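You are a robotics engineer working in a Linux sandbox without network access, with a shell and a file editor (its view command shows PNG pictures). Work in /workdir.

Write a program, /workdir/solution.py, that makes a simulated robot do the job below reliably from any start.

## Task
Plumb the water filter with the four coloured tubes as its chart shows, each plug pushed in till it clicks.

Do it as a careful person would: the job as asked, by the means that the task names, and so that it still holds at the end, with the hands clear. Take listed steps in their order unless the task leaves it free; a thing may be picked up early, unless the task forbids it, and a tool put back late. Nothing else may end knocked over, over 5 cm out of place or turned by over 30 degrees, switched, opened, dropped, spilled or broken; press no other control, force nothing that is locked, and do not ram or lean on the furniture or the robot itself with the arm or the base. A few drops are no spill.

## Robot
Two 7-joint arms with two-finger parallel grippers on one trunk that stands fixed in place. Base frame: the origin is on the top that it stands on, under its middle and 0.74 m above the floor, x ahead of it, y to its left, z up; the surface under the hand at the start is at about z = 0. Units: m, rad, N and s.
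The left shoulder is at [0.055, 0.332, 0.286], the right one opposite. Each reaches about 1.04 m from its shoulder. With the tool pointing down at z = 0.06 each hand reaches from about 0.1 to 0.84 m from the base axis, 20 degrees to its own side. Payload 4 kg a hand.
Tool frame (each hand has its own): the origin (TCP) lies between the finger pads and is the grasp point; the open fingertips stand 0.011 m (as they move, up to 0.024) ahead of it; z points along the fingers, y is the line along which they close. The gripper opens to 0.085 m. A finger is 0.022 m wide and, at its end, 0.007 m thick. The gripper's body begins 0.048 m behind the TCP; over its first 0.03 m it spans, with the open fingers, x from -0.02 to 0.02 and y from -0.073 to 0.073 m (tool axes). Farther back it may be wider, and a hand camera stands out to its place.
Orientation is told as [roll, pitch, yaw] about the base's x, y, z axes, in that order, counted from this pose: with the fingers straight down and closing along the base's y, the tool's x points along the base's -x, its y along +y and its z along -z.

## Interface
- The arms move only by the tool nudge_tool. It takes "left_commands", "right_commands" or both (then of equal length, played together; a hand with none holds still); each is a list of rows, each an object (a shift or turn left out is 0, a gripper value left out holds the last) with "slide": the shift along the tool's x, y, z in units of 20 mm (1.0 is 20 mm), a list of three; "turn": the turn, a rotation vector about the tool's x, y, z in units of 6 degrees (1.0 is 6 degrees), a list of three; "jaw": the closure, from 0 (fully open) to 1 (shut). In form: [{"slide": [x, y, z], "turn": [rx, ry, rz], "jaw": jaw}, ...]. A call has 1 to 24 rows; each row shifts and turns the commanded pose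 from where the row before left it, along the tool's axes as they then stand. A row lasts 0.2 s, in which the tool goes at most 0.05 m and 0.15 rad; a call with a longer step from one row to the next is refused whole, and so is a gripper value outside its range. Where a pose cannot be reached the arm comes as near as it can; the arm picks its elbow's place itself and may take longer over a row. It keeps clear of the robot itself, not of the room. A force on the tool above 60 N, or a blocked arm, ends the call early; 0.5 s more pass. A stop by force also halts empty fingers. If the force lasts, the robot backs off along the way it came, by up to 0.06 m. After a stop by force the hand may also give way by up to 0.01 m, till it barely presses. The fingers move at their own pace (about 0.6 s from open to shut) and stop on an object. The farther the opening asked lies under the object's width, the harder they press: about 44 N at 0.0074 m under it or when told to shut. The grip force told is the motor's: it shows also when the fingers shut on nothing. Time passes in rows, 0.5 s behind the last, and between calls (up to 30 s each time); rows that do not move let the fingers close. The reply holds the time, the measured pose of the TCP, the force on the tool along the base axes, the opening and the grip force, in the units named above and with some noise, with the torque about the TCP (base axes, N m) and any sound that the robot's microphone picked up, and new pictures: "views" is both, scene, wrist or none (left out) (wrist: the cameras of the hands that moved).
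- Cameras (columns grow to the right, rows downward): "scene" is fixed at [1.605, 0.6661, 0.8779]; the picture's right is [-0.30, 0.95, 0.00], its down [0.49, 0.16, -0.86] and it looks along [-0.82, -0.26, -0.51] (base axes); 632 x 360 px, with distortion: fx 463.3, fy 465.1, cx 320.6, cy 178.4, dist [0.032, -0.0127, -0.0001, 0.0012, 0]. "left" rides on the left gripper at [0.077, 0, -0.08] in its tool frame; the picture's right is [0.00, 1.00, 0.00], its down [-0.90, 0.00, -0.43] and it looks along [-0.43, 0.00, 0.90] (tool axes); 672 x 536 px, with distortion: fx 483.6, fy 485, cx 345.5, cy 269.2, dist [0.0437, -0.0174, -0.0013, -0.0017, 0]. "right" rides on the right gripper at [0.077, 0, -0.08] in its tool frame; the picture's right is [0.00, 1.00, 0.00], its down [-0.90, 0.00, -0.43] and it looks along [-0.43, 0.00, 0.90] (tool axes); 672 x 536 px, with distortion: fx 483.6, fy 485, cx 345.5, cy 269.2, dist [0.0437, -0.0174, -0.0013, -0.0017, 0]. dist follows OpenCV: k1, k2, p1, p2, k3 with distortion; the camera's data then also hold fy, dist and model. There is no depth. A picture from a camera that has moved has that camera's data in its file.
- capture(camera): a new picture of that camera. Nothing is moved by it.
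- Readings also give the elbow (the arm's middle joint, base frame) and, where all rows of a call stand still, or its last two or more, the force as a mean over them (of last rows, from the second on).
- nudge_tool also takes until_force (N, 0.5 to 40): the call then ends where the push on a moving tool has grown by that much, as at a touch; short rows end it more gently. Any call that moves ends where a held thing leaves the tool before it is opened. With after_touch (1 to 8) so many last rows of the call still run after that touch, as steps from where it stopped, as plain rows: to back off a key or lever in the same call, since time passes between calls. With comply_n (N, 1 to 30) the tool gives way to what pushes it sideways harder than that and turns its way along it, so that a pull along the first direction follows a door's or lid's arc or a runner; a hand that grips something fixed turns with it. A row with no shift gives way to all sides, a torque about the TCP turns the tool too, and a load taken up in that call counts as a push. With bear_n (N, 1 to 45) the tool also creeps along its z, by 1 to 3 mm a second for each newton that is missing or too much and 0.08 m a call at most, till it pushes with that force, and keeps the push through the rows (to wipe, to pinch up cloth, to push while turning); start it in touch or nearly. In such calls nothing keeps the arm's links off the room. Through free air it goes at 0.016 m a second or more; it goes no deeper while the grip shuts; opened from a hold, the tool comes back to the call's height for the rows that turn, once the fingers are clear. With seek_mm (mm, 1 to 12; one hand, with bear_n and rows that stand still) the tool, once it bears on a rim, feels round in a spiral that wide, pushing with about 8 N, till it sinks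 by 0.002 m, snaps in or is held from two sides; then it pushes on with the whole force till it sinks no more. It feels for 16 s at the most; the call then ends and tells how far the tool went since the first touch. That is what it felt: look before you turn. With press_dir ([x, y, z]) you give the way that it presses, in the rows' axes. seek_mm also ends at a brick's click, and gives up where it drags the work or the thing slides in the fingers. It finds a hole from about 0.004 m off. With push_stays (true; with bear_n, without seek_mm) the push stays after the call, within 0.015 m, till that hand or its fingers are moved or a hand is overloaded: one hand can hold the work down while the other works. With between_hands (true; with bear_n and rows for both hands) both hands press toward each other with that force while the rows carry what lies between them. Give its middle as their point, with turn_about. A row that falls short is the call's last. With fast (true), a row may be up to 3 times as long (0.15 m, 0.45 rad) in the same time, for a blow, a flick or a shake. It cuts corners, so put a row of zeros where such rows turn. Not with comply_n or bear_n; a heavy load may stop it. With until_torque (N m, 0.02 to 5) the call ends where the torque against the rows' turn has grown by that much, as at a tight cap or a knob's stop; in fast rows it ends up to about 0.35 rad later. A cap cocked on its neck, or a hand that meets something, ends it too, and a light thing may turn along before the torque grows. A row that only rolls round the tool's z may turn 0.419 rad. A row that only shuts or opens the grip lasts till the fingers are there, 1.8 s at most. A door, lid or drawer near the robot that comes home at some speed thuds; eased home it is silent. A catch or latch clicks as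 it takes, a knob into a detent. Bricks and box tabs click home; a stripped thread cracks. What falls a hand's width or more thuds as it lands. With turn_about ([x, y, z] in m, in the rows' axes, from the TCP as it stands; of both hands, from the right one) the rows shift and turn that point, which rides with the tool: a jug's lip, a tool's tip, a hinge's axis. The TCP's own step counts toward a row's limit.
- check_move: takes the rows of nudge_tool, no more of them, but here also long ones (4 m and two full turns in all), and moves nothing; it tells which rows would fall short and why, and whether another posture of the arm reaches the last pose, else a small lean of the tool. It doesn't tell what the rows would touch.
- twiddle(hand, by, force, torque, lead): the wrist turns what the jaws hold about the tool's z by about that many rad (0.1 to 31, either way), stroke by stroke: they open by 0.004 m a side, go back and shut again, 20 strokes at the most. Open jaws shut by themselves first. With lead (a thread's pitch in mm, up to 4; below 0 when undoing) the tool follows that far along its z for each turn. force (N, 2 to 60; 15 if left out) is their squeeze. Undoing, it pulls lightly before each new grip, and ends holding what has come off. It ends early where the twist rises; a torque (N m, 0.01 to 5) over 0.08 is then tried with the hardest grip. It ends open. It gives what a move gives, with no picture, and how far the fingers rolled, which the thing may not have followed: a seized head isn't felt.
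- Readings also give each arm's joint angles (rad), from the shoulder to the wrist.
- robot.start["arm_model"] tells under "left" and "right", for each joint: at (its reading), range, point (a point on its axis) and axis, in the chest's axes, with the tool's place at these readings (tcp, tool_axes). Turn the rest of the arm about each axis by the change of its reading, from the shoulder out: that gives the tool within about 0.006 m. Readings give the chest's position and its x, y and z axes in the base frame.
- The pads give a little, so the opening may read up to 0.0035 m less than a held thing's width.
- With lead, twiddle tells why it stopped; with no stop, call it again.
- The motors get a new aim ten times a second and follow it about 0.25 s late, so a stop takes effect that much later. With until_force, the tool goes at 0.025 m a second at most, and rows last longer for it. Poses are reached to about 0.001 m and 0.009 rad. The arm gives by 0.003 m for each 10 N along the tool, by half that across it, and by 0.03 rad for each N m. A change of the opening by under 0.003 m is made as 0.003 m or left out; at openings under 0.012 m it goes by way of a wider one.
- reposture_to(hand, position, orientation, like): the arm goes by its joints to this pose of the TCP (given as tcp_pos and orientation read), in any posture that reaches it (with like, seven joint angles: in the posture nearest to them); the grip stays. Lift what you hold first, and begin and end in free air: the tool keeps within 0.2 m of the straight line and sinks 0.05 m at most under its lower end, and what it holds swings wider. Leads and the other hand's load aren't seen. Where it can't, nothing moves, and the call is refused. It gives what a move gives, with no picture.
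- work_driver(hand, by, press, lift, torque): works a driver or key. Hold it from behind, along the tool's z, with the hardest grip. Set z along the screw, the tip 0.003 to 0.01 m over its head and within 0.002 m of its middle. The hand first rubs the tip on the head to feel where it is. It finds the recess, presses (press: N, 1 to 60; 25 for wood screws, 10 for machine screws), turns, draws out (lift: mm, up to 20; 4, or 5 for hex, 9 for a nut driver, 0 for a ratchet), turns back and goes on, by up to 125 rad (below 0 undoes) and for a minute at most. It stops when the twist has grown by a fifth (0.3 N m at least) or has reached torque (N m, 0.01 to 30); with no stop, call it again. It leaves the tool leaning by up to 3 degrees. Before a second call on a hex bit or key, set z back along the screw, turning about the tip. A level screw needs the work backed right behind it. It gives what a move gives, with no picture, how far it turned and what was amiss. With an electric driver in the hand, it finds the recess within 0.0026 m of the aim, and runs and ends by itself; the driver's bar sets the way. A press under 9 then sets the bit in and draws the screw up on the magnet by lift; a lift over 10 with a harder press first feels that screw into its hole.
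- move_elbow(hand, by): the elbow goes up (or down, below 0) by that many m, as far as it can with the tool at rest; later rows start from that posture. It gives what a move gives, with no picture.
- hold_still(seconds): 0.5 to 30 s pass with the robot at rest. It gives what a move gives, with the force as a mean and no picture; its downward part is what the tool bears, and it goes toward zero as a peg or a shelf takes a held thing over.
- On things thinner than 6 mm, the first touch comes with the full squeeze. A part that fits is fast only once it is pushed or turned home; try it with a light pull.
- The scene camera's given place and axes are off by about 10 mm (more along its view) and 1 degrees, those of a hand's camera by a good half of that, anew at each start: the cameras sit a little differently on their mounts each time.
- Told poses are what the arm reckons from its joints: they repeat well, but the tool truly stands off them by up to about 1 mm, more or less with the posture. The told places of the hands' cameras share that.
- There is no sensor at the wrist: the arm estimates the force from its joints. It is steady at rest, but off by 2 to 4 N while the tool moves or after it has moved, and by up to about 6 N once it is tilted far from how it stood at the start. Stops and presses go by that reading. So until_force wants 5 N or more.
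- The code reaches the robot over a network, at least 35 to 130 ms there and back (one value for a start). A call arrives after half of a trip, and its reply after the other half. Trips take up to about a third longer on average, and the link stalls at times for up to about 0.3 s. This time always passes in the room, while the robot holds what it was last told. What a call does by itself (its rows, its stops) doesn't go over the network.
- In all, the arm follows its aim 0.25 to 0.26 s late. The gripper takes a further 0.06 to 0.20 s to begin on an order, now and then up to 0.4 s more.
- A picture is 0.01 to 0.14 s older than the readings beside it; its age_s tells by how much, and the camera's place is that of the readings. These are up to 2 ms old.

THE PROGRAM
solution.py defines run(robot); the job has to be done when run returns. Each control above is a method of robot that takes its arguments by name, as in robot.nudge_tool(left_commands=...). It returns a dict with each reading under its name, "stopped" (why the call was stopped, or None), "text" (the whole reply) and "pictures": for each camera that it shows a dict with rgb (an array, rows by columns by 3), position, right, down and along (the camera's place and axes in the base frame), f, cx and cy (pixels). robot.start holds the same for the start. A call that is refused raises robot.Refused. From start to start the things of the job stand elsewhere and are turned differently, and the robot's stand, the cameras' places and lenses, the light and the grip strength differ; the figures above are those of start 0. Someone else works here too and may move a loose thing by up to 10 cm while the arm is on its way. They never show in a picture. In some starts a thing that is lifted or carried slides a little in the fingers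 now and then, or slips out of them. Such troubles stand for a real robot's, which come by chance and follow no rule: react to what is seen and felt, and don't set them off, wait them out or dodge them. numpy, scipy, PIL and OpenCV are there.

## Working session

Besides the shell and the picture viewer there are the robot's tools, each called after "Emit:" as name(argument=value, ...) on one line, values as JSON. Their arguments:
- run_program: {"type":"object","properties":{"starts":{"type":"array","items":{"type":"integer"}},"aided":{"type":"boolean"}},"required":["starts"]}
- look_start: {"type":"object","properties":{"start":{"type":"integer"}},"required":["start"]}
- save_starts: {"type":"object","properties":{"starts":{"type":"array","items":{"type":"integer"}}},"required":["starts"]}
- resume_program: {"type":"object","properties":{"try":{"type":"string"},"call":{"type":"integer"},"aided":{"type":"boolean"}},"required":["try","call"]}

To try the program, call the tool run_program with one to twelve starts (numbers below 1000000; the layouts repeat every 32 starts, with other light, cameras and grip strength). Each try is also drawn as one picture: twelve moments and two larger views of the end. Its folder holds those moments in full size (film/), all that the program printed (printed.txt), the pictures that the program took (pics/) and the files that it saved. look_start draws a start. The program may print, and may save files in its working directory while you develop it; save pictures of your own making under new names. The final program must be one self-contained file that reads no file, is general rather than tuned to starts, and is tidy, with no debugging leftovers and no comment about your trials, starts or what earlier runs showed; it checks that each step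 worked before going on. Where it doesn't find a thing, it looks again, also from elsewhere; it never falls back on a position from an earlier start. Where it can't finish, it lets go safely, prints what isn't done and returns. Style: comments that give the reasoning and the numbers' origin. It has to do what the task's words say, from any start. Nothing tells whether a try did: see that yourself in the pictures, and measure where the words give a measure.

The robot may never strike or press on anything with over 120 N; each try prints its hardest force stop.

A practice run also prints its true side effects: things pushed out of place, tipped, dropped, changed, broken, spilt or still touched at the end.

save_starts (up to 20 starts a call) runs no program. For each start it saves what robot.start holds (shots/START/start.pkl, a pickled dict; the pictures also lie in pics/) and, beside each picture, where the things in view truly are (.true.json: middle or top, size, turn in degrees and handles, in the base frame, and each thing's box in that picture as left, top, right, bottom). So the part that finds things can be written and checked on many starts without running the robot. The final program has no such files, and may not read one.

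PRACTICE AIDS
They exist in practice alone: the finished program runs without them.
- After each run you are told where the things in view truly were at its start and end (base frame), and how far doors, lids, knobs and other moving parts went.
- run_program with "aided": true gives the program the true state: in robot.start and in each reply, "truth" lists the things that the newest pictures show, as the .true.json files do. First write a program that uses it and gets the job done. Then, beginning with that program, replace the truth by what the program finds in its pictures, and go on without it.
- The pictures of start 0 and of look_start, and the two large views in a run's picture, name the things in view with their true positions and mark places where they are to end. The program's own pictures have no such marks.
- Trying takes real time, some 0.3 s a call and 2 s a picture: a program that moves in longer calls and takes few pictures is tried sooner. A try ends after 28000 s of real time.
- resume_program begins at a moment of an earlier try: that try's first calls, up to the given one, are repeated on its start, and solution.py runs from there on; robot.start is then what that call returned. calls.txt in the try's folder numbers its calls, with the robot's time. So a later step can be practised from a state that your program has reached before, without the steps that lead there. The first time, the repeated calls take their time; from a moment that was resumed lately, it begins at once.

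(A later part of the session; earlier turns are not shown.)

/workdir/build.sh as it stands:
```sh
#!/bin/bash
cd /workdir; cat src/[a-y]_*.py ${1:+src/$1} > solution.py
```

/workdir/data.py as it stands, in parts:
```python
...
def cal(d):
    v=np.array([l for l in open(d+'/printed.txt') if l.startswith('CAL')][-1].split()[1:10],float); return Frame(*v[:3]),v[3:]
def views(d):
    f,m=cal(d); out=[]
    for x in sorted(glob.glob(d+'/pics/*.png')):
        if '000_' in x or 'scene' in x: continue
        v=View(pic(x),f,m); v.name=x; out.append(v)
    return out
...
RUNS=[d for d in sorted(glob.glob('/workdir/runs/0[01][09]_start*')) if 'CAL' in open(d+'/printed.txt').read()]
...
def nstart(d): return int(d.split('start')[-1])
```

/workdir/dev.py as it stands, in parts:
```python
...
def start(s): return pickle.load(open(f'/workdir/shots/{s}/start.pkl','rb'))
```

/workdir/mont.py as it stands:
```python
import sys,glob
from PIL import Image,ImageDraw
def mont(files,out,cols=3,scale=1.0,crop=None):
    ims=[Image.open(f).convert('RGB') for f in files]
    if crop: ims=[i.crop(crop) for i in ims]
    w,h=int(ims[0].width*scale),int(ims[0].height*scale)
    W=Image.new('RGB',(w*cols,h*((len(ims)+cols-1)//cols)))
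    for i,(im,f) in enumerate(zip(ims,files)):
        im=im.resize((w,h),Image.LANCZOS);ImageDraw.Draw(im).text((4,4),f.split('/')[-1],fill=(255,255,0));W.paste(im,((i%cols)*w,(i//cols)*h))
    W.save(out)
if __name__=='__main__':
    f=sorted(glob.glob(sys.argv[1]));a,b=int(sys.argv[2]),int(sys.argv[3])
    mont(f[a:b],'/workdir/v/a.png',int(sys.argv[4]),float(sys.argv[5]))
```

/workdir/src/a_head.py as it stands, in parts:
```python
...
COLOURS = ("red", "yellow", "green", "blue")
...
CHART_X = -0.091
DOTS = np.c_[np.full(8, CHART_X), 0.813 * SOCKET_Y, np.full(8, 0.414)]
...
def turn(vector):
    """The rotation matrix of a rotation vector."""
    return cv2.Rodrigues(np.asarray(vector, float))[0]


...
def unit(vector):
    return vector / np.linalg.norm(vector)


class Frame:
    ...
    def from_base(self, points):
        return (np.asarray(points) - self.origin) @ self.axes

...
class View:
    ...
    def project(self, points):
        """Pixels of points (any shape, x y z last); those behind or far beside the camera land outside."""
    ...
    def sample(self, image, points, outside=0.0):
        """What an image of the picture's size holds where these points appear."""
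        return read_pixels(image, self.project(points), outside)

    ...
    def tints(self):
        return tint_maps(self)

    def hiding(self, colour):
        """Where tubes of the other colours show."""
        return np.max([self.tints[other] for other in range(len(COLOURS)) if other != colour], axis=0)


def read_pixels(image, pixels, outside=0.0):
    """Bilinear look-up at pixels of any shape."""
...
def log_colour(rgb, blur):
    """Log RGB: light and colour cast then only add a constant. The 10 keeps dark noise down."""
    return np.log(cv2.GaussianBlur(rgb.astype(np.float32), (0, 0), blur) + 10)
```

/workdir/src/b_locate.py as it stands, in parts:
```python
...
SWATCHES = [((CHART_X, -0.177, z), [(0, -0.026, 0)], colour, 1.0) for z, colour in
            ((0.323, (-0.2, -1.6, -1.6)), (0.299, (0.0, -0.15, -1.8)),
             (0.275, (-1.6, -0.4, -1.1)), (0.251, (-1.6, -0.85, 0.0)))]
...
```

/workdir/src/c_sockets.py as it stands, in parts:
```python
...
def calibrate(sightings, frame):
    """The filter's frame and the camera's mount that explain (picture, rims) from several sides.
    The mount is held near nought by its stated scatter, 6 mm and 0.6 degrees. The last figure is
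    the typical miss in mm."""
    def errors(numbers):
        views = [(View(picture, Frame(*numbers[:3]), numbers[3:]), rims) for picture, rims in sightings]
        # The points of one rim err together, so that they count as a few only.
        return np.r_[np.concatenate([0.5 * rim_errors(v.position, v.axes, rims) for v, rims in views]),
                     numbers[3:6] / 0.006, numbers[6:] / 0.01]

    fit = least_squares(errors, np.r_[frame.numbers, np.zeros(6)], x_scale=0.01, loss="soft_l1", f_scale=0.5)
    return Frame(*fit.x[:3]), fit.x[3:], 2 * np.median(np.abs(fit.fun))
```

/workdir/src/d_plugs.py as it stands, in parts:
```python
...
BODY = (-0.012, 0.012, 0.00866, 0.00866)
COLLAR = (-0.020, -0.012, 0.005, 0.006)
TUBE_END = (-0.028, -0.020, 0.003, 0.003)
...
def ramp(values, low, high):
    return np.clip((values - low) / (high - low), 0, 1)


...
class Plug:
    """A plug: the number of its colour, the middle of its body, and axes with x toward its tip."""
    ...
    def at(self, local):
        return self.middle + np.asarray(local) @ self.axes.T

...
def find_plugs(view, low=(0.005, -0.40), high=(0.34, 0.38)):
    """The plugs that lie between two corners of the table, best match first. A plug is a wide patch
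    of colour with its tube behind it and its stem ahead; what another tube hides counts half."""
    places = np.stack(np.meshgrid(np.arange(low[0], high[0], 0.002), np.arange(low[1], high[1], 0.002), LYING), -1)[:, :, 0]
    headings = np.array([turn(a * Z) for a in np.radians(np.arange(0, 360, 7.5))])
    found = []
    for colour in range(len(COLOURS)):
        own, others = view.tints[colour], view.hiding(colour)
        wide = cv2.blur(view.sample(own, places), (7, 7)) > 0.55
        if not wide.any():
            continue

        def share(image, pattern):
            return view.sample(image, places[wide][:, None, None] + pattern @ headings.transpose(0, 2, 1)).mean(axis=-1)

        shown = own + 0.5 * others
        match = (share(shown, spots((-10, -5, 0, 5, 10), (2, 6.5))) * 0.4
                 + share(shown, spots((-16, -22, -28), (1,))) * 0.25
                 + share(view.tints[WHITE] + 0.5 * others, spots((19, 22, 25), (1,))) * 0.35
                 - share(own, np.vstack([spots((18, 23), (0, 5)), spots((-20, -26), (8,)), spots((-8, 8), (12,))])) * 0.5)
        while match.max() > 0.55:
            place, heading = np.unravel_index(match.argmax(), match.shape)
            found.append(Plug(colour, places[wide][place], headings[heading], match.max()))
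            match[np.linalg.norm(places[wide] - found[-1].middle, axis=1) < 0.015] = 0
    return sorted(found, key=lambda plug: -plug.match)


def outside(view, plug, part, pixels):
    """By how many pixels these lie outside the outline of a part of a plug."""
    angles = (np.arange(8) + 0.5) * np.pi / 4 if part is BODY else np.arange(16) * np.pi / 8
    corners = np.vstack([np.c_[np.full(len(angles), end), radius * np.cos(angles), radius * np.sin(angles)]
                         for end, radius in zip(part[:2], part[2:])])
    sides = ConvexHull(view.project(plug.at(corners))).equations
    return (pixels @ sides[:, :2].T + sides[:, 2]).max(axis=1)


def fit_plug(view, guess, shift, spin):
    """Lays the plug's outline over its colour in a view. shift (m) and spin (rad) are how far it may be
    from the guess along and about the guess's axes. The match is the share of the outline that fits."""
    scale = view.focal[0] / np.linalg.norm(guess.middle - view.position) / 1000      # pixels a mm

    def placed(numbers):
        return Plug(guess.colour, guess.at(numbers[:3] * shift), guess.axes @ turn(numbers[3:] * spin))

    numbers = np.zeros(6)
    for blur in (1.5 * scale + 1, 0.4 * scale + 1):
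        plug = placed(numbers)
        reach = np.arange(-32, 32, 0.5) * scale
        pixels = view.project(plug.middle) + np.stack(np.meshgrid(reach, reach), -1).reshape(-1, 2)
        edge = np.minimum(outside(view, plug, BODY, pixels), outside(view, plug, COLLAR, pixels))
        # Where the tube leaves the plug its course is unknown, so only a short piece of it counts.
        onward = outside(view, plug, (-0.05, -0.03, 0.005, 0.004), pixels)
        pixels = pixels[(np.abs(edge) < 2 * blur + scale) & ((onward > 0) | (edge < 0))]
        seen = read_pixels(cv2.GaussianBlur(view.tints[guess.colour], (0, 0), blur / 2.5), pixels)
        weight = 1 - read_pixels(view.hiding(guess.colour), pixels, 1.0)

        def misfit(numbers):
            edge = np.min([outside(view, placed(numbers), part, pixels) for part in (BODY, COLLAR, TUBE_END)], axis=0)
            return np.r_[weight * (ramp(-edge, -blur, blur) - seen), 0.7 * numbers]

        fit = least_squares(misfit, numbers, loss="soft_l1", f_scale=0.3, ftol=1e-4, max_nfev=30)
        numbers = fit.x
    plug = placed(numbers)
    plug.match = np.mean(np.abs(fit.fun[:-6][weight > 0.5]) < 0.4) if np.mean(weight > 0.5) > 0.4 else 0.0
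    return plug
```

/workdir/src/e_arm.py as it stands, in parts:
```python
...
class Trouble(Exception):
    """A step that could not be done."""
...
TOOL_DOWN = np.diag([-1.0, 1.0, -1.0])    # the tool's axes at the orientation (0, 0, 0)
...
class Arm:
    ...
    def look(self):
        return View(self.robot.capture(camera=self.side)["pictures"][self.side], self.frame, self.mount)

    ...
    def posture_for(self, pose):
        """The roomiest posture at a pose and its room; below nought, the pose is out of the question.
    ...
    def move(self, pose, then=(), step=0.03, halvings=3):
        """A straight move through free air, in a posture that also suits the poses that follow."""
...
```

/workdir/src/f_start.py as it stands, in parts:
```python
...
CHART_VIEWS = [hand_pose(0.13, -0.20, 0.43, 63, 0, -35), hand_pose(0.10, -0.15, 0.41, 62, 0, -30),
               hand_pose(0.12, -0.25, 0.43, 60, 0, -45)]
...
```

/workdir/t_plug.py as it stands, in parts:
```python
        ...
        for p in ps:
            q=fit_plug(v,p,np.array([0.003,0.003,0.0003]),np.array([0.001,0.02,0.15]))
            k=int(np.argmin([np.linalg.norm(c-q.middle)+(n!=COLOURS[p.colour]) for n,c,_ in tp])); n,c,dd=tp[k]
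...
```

View /workdir/start0/pics/000_scene.png

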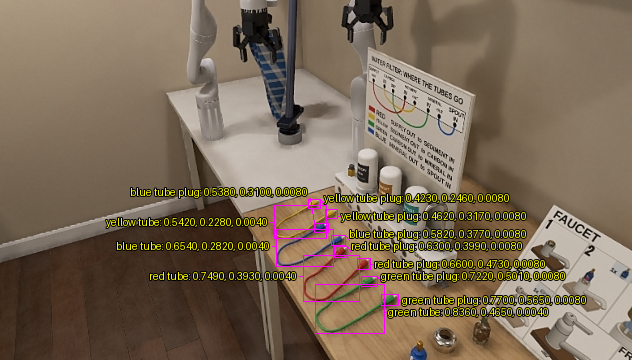

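```bash
cd /workdir && git add -A src *.py build.sh >/dev/null 2>&1; git commit -qm "sources" 2>&1 | tail -1; python -c "
from data import *
from mont import mont
fs=[]
for d in RUNS[:6]:
    vs=views(d); fs+=[vs[6].name, vs[9].name]
print(fs)
mont(fs,'v/a.png',4,0.7)
"; ls runs/004_start16 runs/004_start16/pics runs/006_start16/pics; cat runs/006_start16/calls.txt | head -60
```

```text
bash: line 65: git: command not found
['/workdir/runs/009_start17/pics/026_left.png', '/workdir/runs/009_start17/pics/037_left.png', '/workdir/runs/009_start19/pics/031_left.png', '/workdir/runs/009_start19/pics/041_left.png', '/workdir/runs/009_start2/pics/031_left.png', '/workdir/runs/009_start2/pics/041_left.png', '/workdir/runs/009_start7/pics/031_left.png', '/workdir/runs/009_start7/pics/042_left.png', '/workdir/runs/009_start8/pics/028_right.png', '/workdir/runs/009_start8/pics/038_right.png', '/workdir/runs/010_start10/pics/024_right.png', '/workdir/runs/010_start10/pics/031_right.png']
runs/004_start16:
calls.txt
film
film.png
pics
printed.txt
shots.pkl
solution.py

runs/004_start16/pics:
000_left.json
000_left.png
000_right.json
000_right.png
000_scene.json
000_scene.png
008_right.json
008_right.png
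012_right.json
012_right.png
014_right.json
014_right.png
016_right.json
016_right.png
019_right.json
019_right.png
023_right.json
023_right.png
027_right.json
027_right.png
032_right.json
032_right.png
037_right.json
037_right.png
041_right.json
041_right.png
050_right.json
050_right.png
052_right.json
052_right.png
054_right.json
054_right.png

runs/006_start16/pics:
027_right.json
027_right.png
036_right.json
036_right.png
067_right.json
067_right.png
1 2.0 s nudge_tool
2 4.0 s nudge_tool
3 6.2 s nudge_tool
4 7.3 s hold_still
5 8.1 s nudge_tool
6 9.4 s nudge_tool
7 9.5 s capture
8 10.4 s nudge_tool
9 11.4 s nudge_tool
10 11.5 s capture
11 12.5 s nudge_tool
12 12.6 s capture
13 13.6 s nudge_tool
14 13.6 s capture
15 15.4 s nudge_tool
16 16.3 s nudge_tool
17 16.4 s capture
18 17.3 s nudge_tool
19 18.1 s nudge_tool
20 24.0 s nudge_tool
21 24.1 s capture
22 25.3 s nudge_tool
23 26.4 s nudge_tool
24 27.6 s nudge_tool
25 28.8 s nudge_tool
26 30.0 s nudge_tool
27 31.1 s nudge_tool
28 32.3 s nudge_tool
29 32.4 s capture
30 33.6 s nudge_tool
31 34.8 s nudge_tool
32 35.9 s nudge_tool
33 37.1 s nudge_tool
34 38.3 s nudge_tool
35 39.5 s nudge_tool
36 40.6 s nudge_tool
37 41.8 s nudge_tool
38 43.0 s nudge_tool
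39 44.1 s nudge_tool
40 45.3 s nudge_tool
41 46.5 s nudge_tool
42 47.6 s nudge_tool
43 48.8 s nudge_tool
44 50.0 s nudge_tool
45 51.2 s nudge_tool
46 52.4 s nudge_tool
47 53.6 s nudge_tool
48 54.8 s nudge_tool
49 56.0 s nudge_tool
50 57.1 s nudge_tool
51 58.3 s nudge_tool
52 59.5 s nudge_tool
53 60.7 s nudge_tool
54 61.6 s nudge_tool
55 61.7 s capture
```

View /workdir/v/a.png

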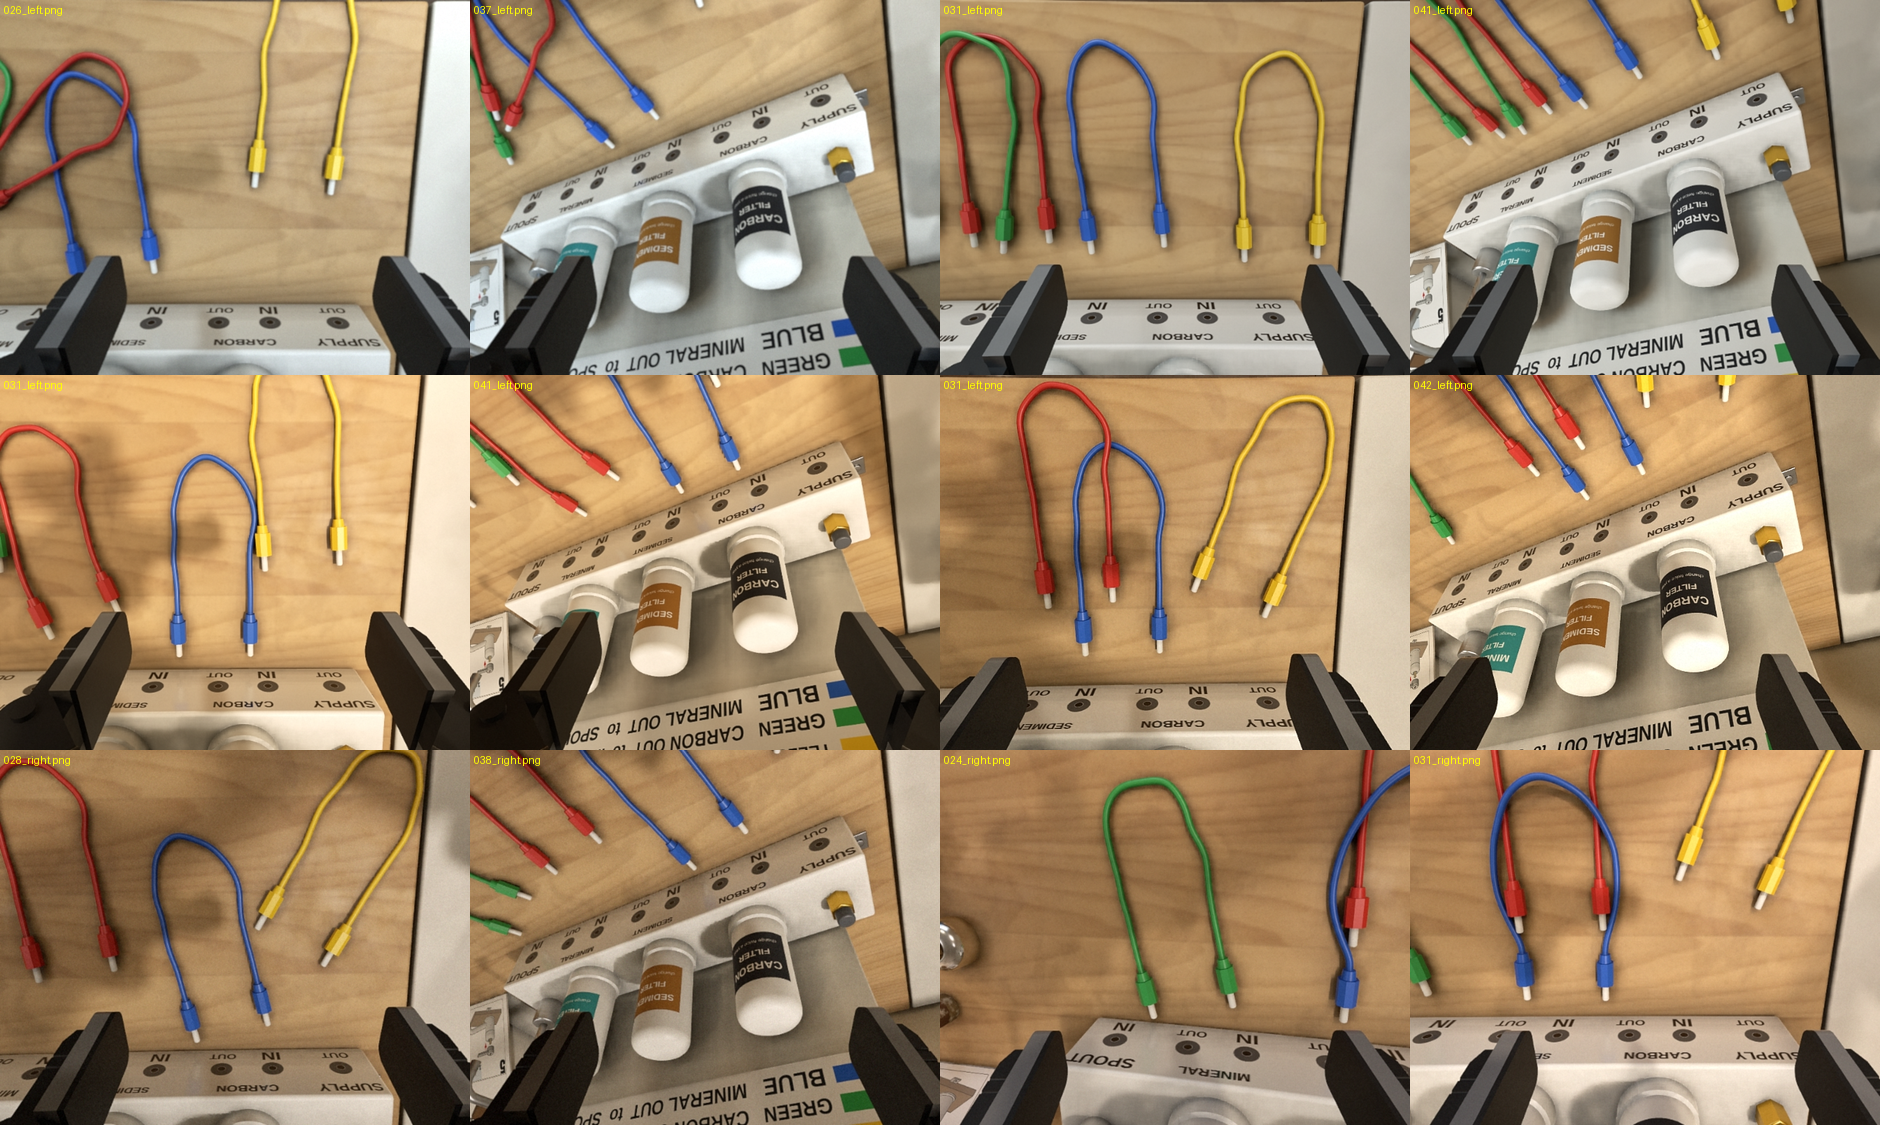

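```bash
cd /workdir && python -c "
from mont import mont
import glob
f=sorted(glob.glob('runs/004_start16/pics/0[0-3]*_right.png'))[1:10]
mont(f,'v/b.png',3,0.9)
"
```

```text
(no output)
```

View /workdir/v/b.png

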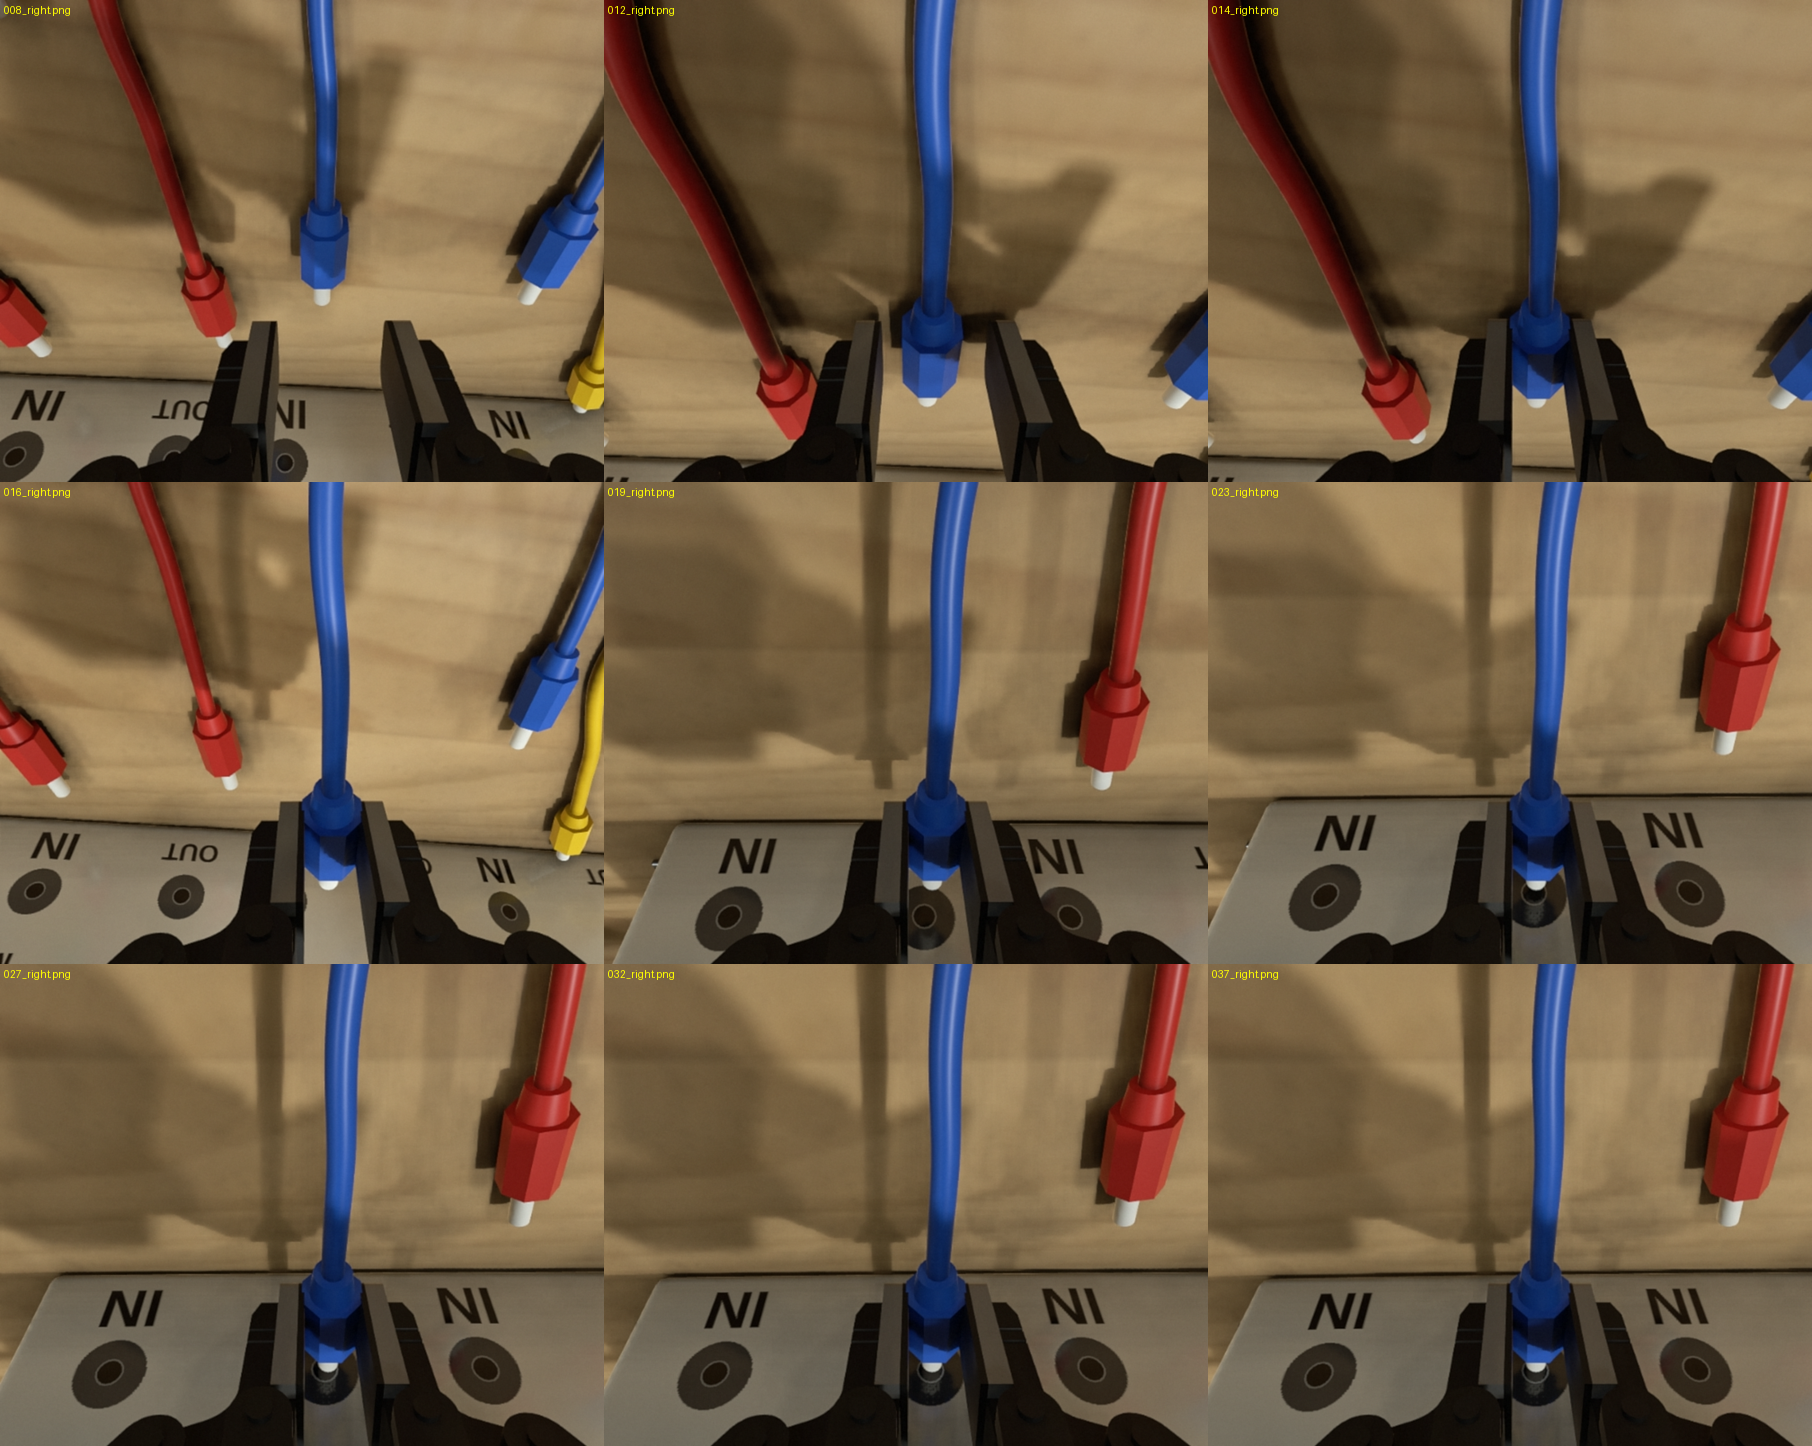

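```bash
cd /workdir && python -c "
from data import *
rows=[]
for d in RUNS:
    v=views(d)[-1]
    y,z=np.meshgrid(np.arange(-0.21,0.21,0.0005),np.arange(0.43,0.375,-0.0005))
    P=np.stack([np.full_like(y,CHART_X),y,z],-1)
    im=v.sample(v.rgb,P).copy()
    for dd in DOTS: cv2.circle(im,(int((dd[1]+0.21)/0.0005),int((0.43-dd[2])/0.0005)),1,(255,0,255),-1)
    rows.append(im); print(d,v.position)
Image.fromarray(np.vstack(rows)).save('v/a.png')
"; cat runs/006_start16/printed.txt | tail -50
```

```text
/workdir/runs/009_start17 [ 0.219 -0.263  0.389]
/workdir/runs/009_start19 [ 0.222 -0.268  0.383]
/workdir/runs/009_start2 [ 0.221 -0.27   0.394]
/workdir/runs/009_start7 [ 0.207 -0.272  0.382]
/workdir/runs/009_start8 [ 0.217 -0.265  0.388]
/workdir/runs/010_start10 [ 0.215 -0.254  0.392]
/workdir/runs/010_start18 [ 0.229 -0.268  0.399]
/workdir/runs/010_start25 [ 0.225 -0.253  0.395]
/workdir/runs/010_start28 [ 0.219 -0.258  0.397]
/workdir/runs/010_start56 [ 0.215 -0.265  0.402]
/workdir/runs/010_start6 [ 0.21  -0.257  0.394]
/workdir/runs/010_start62 [ 0.205 -0.255  0.399]
start t 18.1 tcp [0.0424 0.1463 0.0576] [ 0.   0.1 -0.2] F [ 0.3 -1.  -1.5] w 0.0156 []
STOP stopped in row 2 (right hand): it sank and bears again, or is held from two sides; the commanded pose is now the measured one
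seek t 24.0 tcp [0.0226 0.1472 0.0606] [-1.2 -4.4 -0.1] F [ 2.1  0.3 -0.8] w 0.0156 ['the right tool went since the first touch: [0.0106, 0.0096, 0.0039]', 'stopped in row 2 (right hand): it sank and bears again, or is held from two sides; the commanded pose is now the measured one']
in 0 t 25.3 tcp [0.0225 0.1473 0.0607] [-1.4 -4.6 -0.2] F [ 8.4 -2.4  1.6] w 0.0156 []
in 1 t 26.4 tcp [0.0224 0.1474 0.0608] [-1.6 -4.8 -0.2] F [14.1 -4.2  4.5] w 0.0156 []
in 2 t 27.6 tcp [0.0222 0.1474 0.0609] [-1.7 -5.1 -0.2] F [21.1 -5.5  5.6] w 0.0156 []
in 3 t 28.8 tcp [0.0218 0.1474 0.0611] [-1.8 -5.5 -0.3] F [28.1 -8.3  7.6] w 0.0156 []
in 4 t 30.0 tcp [0.0171 0.1476 0.0602] [-1.8 -5.7 -0.2] F [27.4 -9.2  8.2] w 0.0156 ['heard: snap']
in 5 t 31.1 tcp [0.0169 0.1476 0.0602] [-2.  -5.9 -0.2] F [ 33.1 -11.2   9.5] w 0.0156 []
in 6 t 32.3 tcp [0.0167 0.1477 0.0603] [-2.2 -6.4 -0.3] F [ 40.2 -13.8  13.4] w 0.0156 []
out 0 t 33.6 tcp [0.0168 0.1477 0.0602] [-2.1 -6.2 -0.2] F [ 35.4 -12.6  11.7] w 0.0156 []
out 1 t 34.8 tcp [0.0168 0.1477 0.0602] [-2.1 -6.  -0.1] F [ 29.8 -10.5   8.9] w 0.0156 []
out 2 t 35.9 tcp [0.0169 0.1476 0.0601] [-1.8 -5.8 -0.1] F [25.2 -8.   7.4] w 0.0156 []
out 3 t 37.1 tcp [0.0171 0.1476 0.06  ] [-1.7 -5.6 -0.1] F [19.8 -6.4  4.6] w 0.0156 []
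out 4 t 38.3 tcp [0.0171 0.1475 0.0599] [-1.6 -5.3 -0.1] F [14.3 -4.9  3.6] w 0.0156 []
out 5 t 39.5 tcp [0.0172 0.1475 0.0598] [-1.4 -5.1 -0. ] F [ 8.9 -1.1  0.7] w 0.0156 []
out 6 t 40.6 tcp [0.0173 0.1473 0.0596] [-1.3 -4.8 -0.1] F [ 3.7  0.2 -0.6] w 0.0156 []
out 7 t 41.8 tcp [0.0176 0.1473 0.0595] [-1.2 -4.4 -0.1] F [-1.7  1.3 -2.4] w 0.0156 []
out 8 t 43.0 tcp [0.0177 0.1471 0.0594] [-0.9 -4.2 -0.2] F [-6.7  3.5 -5.3] w 0.0156 []
out 9 t 44.1 tcp [0.0203 0.1471 0.0592] [-0.9 -4.1 -0.2] F [-10.4   4.   -5.3] w 0.0156 []
out 10 t 45.3 tcp [0.0318 0.1473 0.0598] [-1.3 -4.8 -0.1] F [-0.2 -0.5 -5.7] w 0.0156 ['heard: pop']
out 11 t 46.5 tcp [0.0359 0.1475 0.062 ] [-1.2 -4.4 -0.1] F [0.1 0.  0. ] w 0.0156 []
out 12 t 47.6 tcp [0.0403 0.1472 0.0625] [-1.3 -4.4 -0.1] F [ 1.1 -0.8 -0.1] w 0.0156 []
out 13 t 48.8 tcp [0.0444 0.1473 0.0631] [-1.3 -4.4 -0.1] F [ 0.9  0.8 -1.4] w 0.0156 []
out 14 t 50.0 tcp [0.0481 0.1473 0.0632] [-1.3 -4.4 -0.1] F [ 0.6  1.2 -0.5] w 0.0156 []
out 15 t 51.2 tcp [0.0523 0.1474 0.0637] [-1.3 -4.4 -0.1] F [ 2.3  0.2 -0.6] w 0.0156 []
out 16 t 52.4 tcp [0.0562 0.1478 0.0636] [-1.3 -4.4 -0.1] F [ 1.6  0.9 -0.2] w 0.0156 []
out 17 t 53.6 tcp [0.0601 0.1472 0.0645] [-1.3 -4.4 -0.1] F [-0.6  0.1 -0.5] w 0.0156 []
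out 18 t 54.8 tcp [0.0643 0.1466 0.0643] [-1.3 -4.4 -0. ] F [ 0.3 -1.4  0.7] w 0.0156 []
out 19 t 56.0 tcp [0.0686 0.1471 0.0643] [-1.3 -4.4 -0.1] F [-0.4  0.1 -0.7] w 0.0156 []
out 20 t 57.1 tcp [0.0721 0.1473 0.0654] [-1.3 -4.4 -0.1] F [ 0.3 -0.4  0.9] w 0.0156 []
out 21 t 58.3 tcp [0.0764 0.1466 0.0654] [-1.3 -4.4 -0.1] F [0.4 0.4 0.5] w 0.0156 []
out 22 t 59.5 tcp [0.0805 0.1476 0.0659] [-1.3 -4.4 -0.1] F [-0.8  1.5 -0.6] w 0.0156 []
out 23 t 60.7 tcp [0.0845 0.1472 0.0658] [-1.3 -4.4 -0.1] F [0.2 0.6 0.5] w 0.0156 []
open t 61.6 tcp [0.0845 0.1472 0.0658] [-1.3 -4.4 -0.1] F [0.3 0.6 0.8] w 0.0304 []
```

View /workdir/v/a.png

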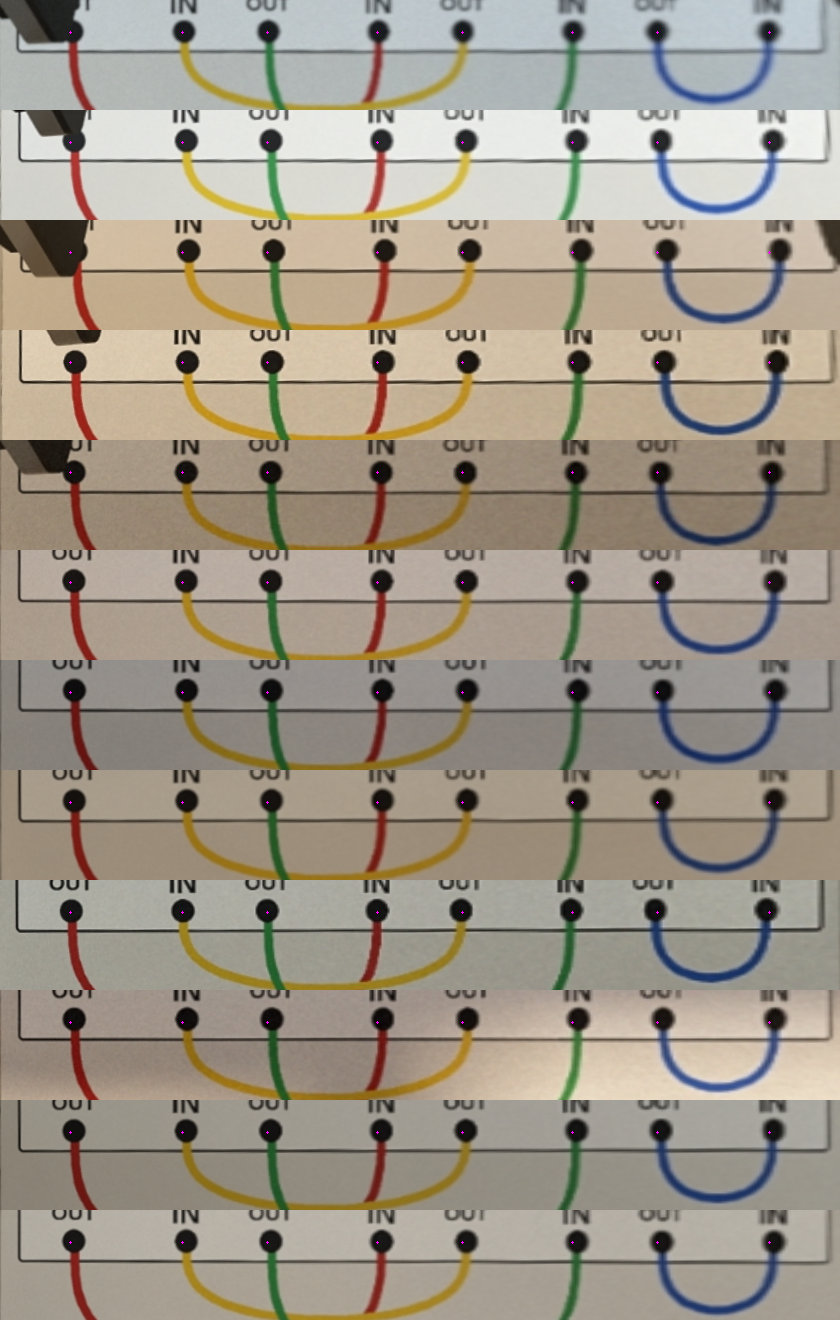

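```bash
cd /workdir && python - <<'EOF'
s=open('src/d_plugs.py').read()
i=s.index('def outside(')
s=s[:i]+'''def outside(view, plug, part, pixels):
    """By how many pixels these lie outside the outline of a part of a plug."""
    angles = (np.arange(8) + 0.5) * np.pi / 4 if part is BODY else np.arange(16) * np.pi / 8
    corners = np.vstack([np.c_[np.full(len(angles), end), radius * np.cos(angles), radius * np.sin(angles)]
                         for end, radius in zip(part[:2], part[2:])])
    sides = ConvexHull(view.project(plug.at(corners))).equations
    return (pixels @ sides[:, :2].T + sides[:, 2]).max(axis=1)


def outline_band(view, plug, soft):
    """The pixels round a plug's outline, on a grid of 0.6 mm: how much of its colour each shows, how
    far it counts, and the pixels to a mm. soft is how far (mm) the edges are blurred."""
    scale = view.focal[0] / np.linalg.norm(plug.middle - view.position) / 1000
    blur = soft * scale + 1
    reach = np.arange(-30, 30, 0.6) * scale
    pixels = view.project(plug.middle) + np.stack(np.meshgrid(reach, reach), -1).reshape(-1, 2)
    edge = np.minimum(outside(view, plug, BODY, pixels), outside(view, plug, COLLAR, pixels))
    # Where the tube leaves the plug its course is unknown, so only a short piece of it counts.
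    onward = outside(view, plug, (-0.05, -0.03, 0.005, 0.004), pixels)
    pixels = pixels[(np.abs(edge) < 2 * blur + scale) & ((onward > 0) | (edge < 0))]
    seen = read_pixels(cv2.GaussianBlur(view.tints[plug.colour], (0, 0), blur / 2.5), pixels)
    return pixels, seen, 1 - read_pixels(view.hiding(plug.colour), pixels, 1.0), blur


def fit_plug(views, guess, shift, spin):
    """Lays the plug's outline over its colour in some views. shift (m) and spin (rad) are how far it may
    be from the guess along and about the guess's axes. A seventh number widens the outline by some
    pixels, as colours bleed. The match is the share of the outline that fits in the worst view."""
    def placed(numbers):
        return Plug(guess.colour, guess.at(numbers[:3] * shift), guess.axes @ turn(numbers[3:6] * spin))

    def misfits(numbers):
        plug = placed(numbers)
        for view, (pixels, seen, weight, blur) in zip(views, bands):
            edge = np.min([outside(view, plug, part, pixels) for part in (BODY, COLLAR, TUBE_END)], axis=0)
            yield weight * (ramp(0.5 * numbers[6] - edge, -blur, blur) - seen)

    def errors(numbers):
        # Neighbouring pixels err together: the 0.6 makes a whole outline count as four edges good to 0.3 mm.
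        misfit = np.concatenate(list(misfits(numbers)))
        return np.r_[0.6 * misfit / (1 + (misfit / 0.4) ** 2) ** 0.25, numbers]

    numbers = np.zeros(7)
    for soft in (1.5, 0.4):
        bands = [outline_band(view, placed(numbers), soft) for view in views]
        numbers = least_squares(errors, numbers, ftol=1e-3, max_nfev=20).x
    plug = placed(numbers)
    plug.match = min(np.mean(np.abs(misfit[band[2] > 0.5]) < 0.4) if np.sum(band[2] > 0.5) > 300 else 0.0
                     for misfit, band in zip(misfits(numbers), bands))
    return plug
'''
s=s.replace("while match.max() > 0.55:","while match.max() > 0.6:")
open('src/d_plugs.py','w').write(s)
s=open('src/c_sockets.py').read()
s=s.replace("numbers[3:6] / 0.006","numbers[3:6] / (0.006, 0.006, 0.012)").replace("6 mm and 0.6 degrees.","6 mm (more along its view) and 0.6 degrees.")
open('src/c_sockets.py','w').write(s)
s=open('t_plug.py').read()
s=s.replace("fit_plug(v,p,np.array([0.003,0.003,0.0003]),np.array([0.001,0.02,0.15]))","fit_plug([v],p,np.array([0.003,0.003,0.0003]),np.array([0.001,0.02,0.15]))")
open('t_plug.py','w').write(s)
EOF
cat >> src/f_start.py <<'EOF'


def chart_colours(view):
    """The colour of the line under each of the chart's dots, or None for one that does not show.
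    Each line is sought 10 mm to either side, in a strip 12 to 17 mm under its dot."""
    image = log_colour(view.rgb, 0.6)
    strip = np.array([[y * Y - z * Z for z in np.linspace(0.012, 0.017, 6)] for y in np.linspace(-0.01, 0.01, 41)])
    inks = np.array([unit(np.subtract(swatch[2], np.mean(swatch[2]))) for swatch in SWATCHES])
    colours = []
    for dot in DOTS:
        seen = view.sample(image, dot + strip).mean(axis=1)
        likeness = (seen - np.median(seen, axis=0)) @ inks.T
        colours.append(likeness.max(axis=0).argmax() if likeness.max() > 0.3 else None)
    return colours


def read_chart(arm):
    """The colour that belongs in each socket; a reading counts once it gives each tube two ends."""
    for pose in CHART_VIEWS:
        if arm.posture_for(pose)[1] > 0:
            arm.move(pose)
            colours = chart_colours(arm.look())
            if all(colours.count(colour) == 2 for colour in range(len(COLOURS))):
                return colours
    raise Trouble("the chart could not be read")
EOF
python -c "
from data import *
for d in RUNS: print(chart_colours(views(d)[-1]))
"; python t_plug.py
```

```text
[np.int64(0), np.int64(1), np.int64(2), np.int64(0), np.int64(1), None, np.int64(3), np.int64(3)]
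[np.int64(0), np.int64(1), np.int64(2), np.int64(0), np.int64(1), np.int64(2), np.int64(3), np.int64(3)]
[np.int64(0), np.int64(1), np.int64(2), np.int64(0), np.int64(1), np.int64(2), np.int64(3), np.int64(3)]
[np.int64(0), np.int64(1), np.int64(2), np.int64(0), np.int64(1), np.int64(2), np.int64(3), np.int64(3)]
[np.int64(0), np.int64(1), np.int64(2), np.int64(0), np.int64(1), np.int64(2), np.int64(3), np.int64(3)]
[np.int64(0), np.int64(1), np.int64(2), np.int64(0), np.int64(1), np.int64(2), np.int64(3), np.int64(3)]
[np.int64(0), np.int64(1), np.int64(2), np.int64(0), np.int64(1), np.int64(2), np.int64(3), np.int64(3)]
[np.int64(0), np.int64(1), np.int64(2), np.int64(0), np.int64(1), np.int64(2), np.int64(3), np.int64(3)]
[np.int64(0), np.int64(1), np.int64(2), np.int64(0), np.int64(1), np.int64(2), np.int64(3), np.int64(3)]
[np.int64(0), np.int64(1), np.int64(2), np.int64(0), np.int64(1), np.int64(2), np.int64(3), np.int64(3)]
[np.int64(0), np.int64(1), np.int64(2), np.int64(0), np.int64(1), np.int64(2), np.int64(3), np.int64(3)]
[np.int64(0), np.int64(1), np.int64(2), np.int64(0), np.int64(1), np.int64(2), np.int64(3), np.int64(3)]
17 /026_left.png ['blue m0.66/0.73 e[188.   -1.3  -0. ] a132 px[ 88. 110.]']
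17 /033_left.png ['red m0.67/0.81 e[10.4 -3.1  0. ] a-165 px[389. 239.]', 'blue m0.61/0.69 e[187.2   3.4  -0. ] a132 px[520. 105.]']
17 /035_left.png ['red m0.67/0.77 e[ 6.8 -2.6  0.1] a-166 px[ 28. 228.]']
time 2.8
19 /037_left.png ['green m0.65/0.74 e[181.1  -8.1  -0. ] a74 px[514.  56.]']
time 2.1
2 /031_left.png ['yellow m0.72/0.81 e[8.9 0.7 0. ] a-165 px[372. 228.]']
2 /036_left.png ['green m0.61/0.81 e[ 7.1 -2.5  0. ] a168 px[392. 232.]']
2 /039_left.png ['yellow m0.72/0.73 e[ 6.9 -1.4  0.1] a-175 px[659. 216.]', 'green m0.63/0.79 e[ 7.  -3.4  0. ] a165 px[ 50. 211.]']
time 2.7
7 /040_left.png ['blue m0.89/0.76 e[ 7.6 -1.5 -0.1] a2 px[547. 394.]', 'blue m0.76/0.76 e[14.5 -1.2 -0. ] a1 px[548. 381.]']
time 1.9
8 028_right.png ['red m1.00/0.99 e[ 1.2 -3.3 -0. ] a-0 px[155. 277.]', 'blue m1.00/1.00 e[ 0.6 -3.1 -0. ] a-0 px[272. 382.]', 'red m1.00/1.00 e[ 1.  -3.2  0. ] a0 px[ 46. 293.]', 'yellow m0.99/0.99 e[ 0.3 -3.  -0. ] a0 px[482. 274.]']
8 031_right.png ['green m1.00/1.00 e[ 0.9 -3.3 -0. ] a-0 px[257. 376.]', 'green m1.00/1.00 e[ 1.4 -2.9 -0. ] a-1 px[342. 323.]', 'red m0.95/0.98 e[ 1.7 -3.  -0. ] a0 px[574. 285.]']
8 033_right.png ['blue m1.00/1.00 e[ 0.1 -3.1 -0. ] a1 px[469. 445.]', 'blue m0.80/0.76 e[10.8 -1.6 -0.1] a4 px[631. 392.]']
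time 1.5
10 024_right.png ['blue m0.71/0.84 e[5.9 2.7 0.1] a180 px[582. 336.]']
10 026_right.png ['blue m0.70/0.82 e[4.4 0.7 0.1] a-178 px[452. 386.]']
10 029_right.png ['blue m0.72/0.83 e[5.5 0.1 0.1] a-178 px[ 80. 386.]', 'red m0.65/0.76 e[ 5.9 -0.8  0. ] a167 px[272. 204.]']
10 031_right.png ['blue m0.70/0.83 e[4.3 2.  0.1] a-178 px[162. 309.]', 'red m0.65/0.73 e[62.7  5.2 -0. ] a-175 px[131. 114.]', 'red m0.63/0.78 e[9.1 3.1 0. ] a-163 px[145. 201.]', 'red m0.61/0.77 e[9.1 0.  0. ] a164 px[274. 197.]']
time 5.1
18 /038_left.png ['red m0.96/0.83 e[ 2.9  0.4 -0. ] a-0 px[100. 378.]']
time 2.2
25 025_right.png ['red m1.00/0.99 e[ 0.2  2.2 -2. ] a2 px[561. 285.]', 'blue m0.94/1.00 e[ 0.1  3.3 -0. ] a0 px[657. 325.]']
25 029_right.png ['red m0.95/0.97 e[ 0.8  2.3 -2. ] a-5 px[ 47. 310.]', 'blue m0.87/0.84 e[ 4.8  1.3 -0.1] a-0 px[195. 350.]']
25 032_right.png ['red m1.00/0.99 e[ 1.1  2.  -2. ] a-4 px[144. 266.]']
time 2.0
28 /030_left.png ['green m0.93/0.86 e[ 2.9  0.7 -2. ] a-10 px[169. 278.]']
28 /039_left.png ['red m0.74/0.96 e[ 3.3 -0.3  0. ] a-2 px[ 10. 265.]']
time 1.9
56 /034_left.png ['red m0.67/0.78 e[ 7.1 -1.7 -0. ] a167 px[580. 161.]']
56 /037_left.png ['blue m0.80/0.68 e[14.3  3.4 -0.1] a6 px[557. 353.]', 'red m0.62/0.77 e[ 8.7 -3.  -0. ] a167 px[434. 117.]']
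56 /042_left.png ['blue m0.70/0.71 e[166.2  45.6  -0. ] a157 px[138.  58.]', 'red m0.69/0.74 e[ 6.6 -2.4  0. ] a169 px[129. 160.]']
time 3.2
6 /028_left.png ['green m0.65/0.83 e[12.7  0.5  0. ] a-164 px[499.  98.]']
6 /037_left.png ['red m0.64/0.73 e[146.2 -37.8  -0.1] a162 px[37. 39.]', 'green m0.64/0.85 e[10.6  0.5  0. ] a-161 px[ 34. 103.]']
time 3.3
time 1.7
81 [ 0.062  0.157 -0.056 -2.462  0.953  0.984  0.199] [ 1.505  1.1    0.313 33.479  0.1    0.045  0.017] [  -2.382   -3.093   -2.012 -178.106    0.648    0.758    0.18 ]
131 [-0.093  0.196 -0.048 -1.365  0.983  0.993  0.332] [ 1.05   1.385  0.299 15.573  0.049  0.02   0.019] [  -2.349   -3.325   -2.003 -178.431    0.699    0.828    0.298]
```

```bash
cd /workdir && cat > t_fin.py <<'EOF'
from data import *
rows=[]
for d in RUNS:
    f,m=cal(d); vs=views(d); v=vs[3]
    # tool pose from the told camera
    p=v.picture; side='left' if 'left' in v.name else 'right'
    st=start(nstart(d)); p0=st['pictures'][side]
    A0=Rotation.from_euler('xyz',st[side+'_orientation']).as_matrix()@TOOL_DOWN
    C0=np.array([p0[k] for k in('right','down','along')]).T
    cam_t=A0.T@(np.array(p0['position'])-st[side+'_tcp_pos']); cam_R=A0.T@C0
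    C=np.array([p[k] for k in('right','down','along')]).T
    A=C@cam_R.T; tcp=p['position']-A@cam_t
    print(nstart(d),side,cam_t*1000,m[:3]*1000,np.degrees(m[3:]))
    crops=[]
    for s in(-1,1):
        P=f.from_base(tcp+np.array([(0.011,s*0.0425,0.011),(0.011,s*0.0495,0.011),(-0.011,s*0.0425,0.011),(0.011,s*0.0425,-0.02)])@A.T)
        px=v.project(P); c=px[0].round().astype(int)
        im=np.pad(v.rgb,((60,60),(60,60),(0,0)))[c[1]+30:c[1]+120,c[0]+10:c[0]+110]
        im=cv2.resize((255*(im/255.)**0.6).astype(np.uint8),None,fx=3,fy=3,interpolation=cv2.INTER_CUBIC)
        for q in px: cv2.circle(im,tuple((((q-c)+[50.5,30.5])*3).astype(int).tolist()),3,(255,0,255),-1)
        crops.append(im)
    rows.append(np.hstack(crops))
Image.fromarray(np.vstack([np.hstack(rows[i:i+3]) for i in range(0,12,3)])).save('v/a.png')
EOF
python t_fin.py
```

```text
17 left [ 76.64    0.117 -79.854] [-4.74  1.62 -0.12] [ 0.738  0.525 -0.137]
19 left [ 76.801  -0.093 -79.9  ] [-1.8  -4.5  -5.45] [-0.329  0.344 -0.   ]
2 left [ 76.98    0.141 -79.624] [-0.87  5.86 -7.26] [-0.197 -0.199 -0.023]
7 left [ 77.4   0.  -79.7] [ 9.35 -4.75  4.24] [0.54  0.143 0.413]
8 right [ 78.3   0.5 -79.7] [-3.25 -0.01  1.27] [-0.052 -0.089  0.887]
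10 right [ 75.099   0.35  -79.6  ] [-4.19 -5.28  4.83] [0.214 0.151 0.106]
18 left [ 75.4  -0.2 -76.6] [ -1.12   0.15 -17.24] [-0.029  0.171  0.05 ]
25 right [ 77.2  -2.  -79.5] [-8.48 -2.94 -1.12] [ 0.049 -0.059 -0.393]
28 left [ 77.      0.261 -79.501] [-3.45 -0.82  0.18] [-0.259  0.341 -0.014]
56 left [ 77.059   0.041 -79.346] [ 3.93  3.16 -0.22] [-0.143  0.387  0.338]
6 left [ 76.8   0.  -80. ] [ 0.54 -3.66  8.99] [-0.055 -0.062  0.049]
62 left [ 77.3   0.3 -80. ] [ 2.11  1.5  12.75] [-0.409  0.072 -0.283]
```

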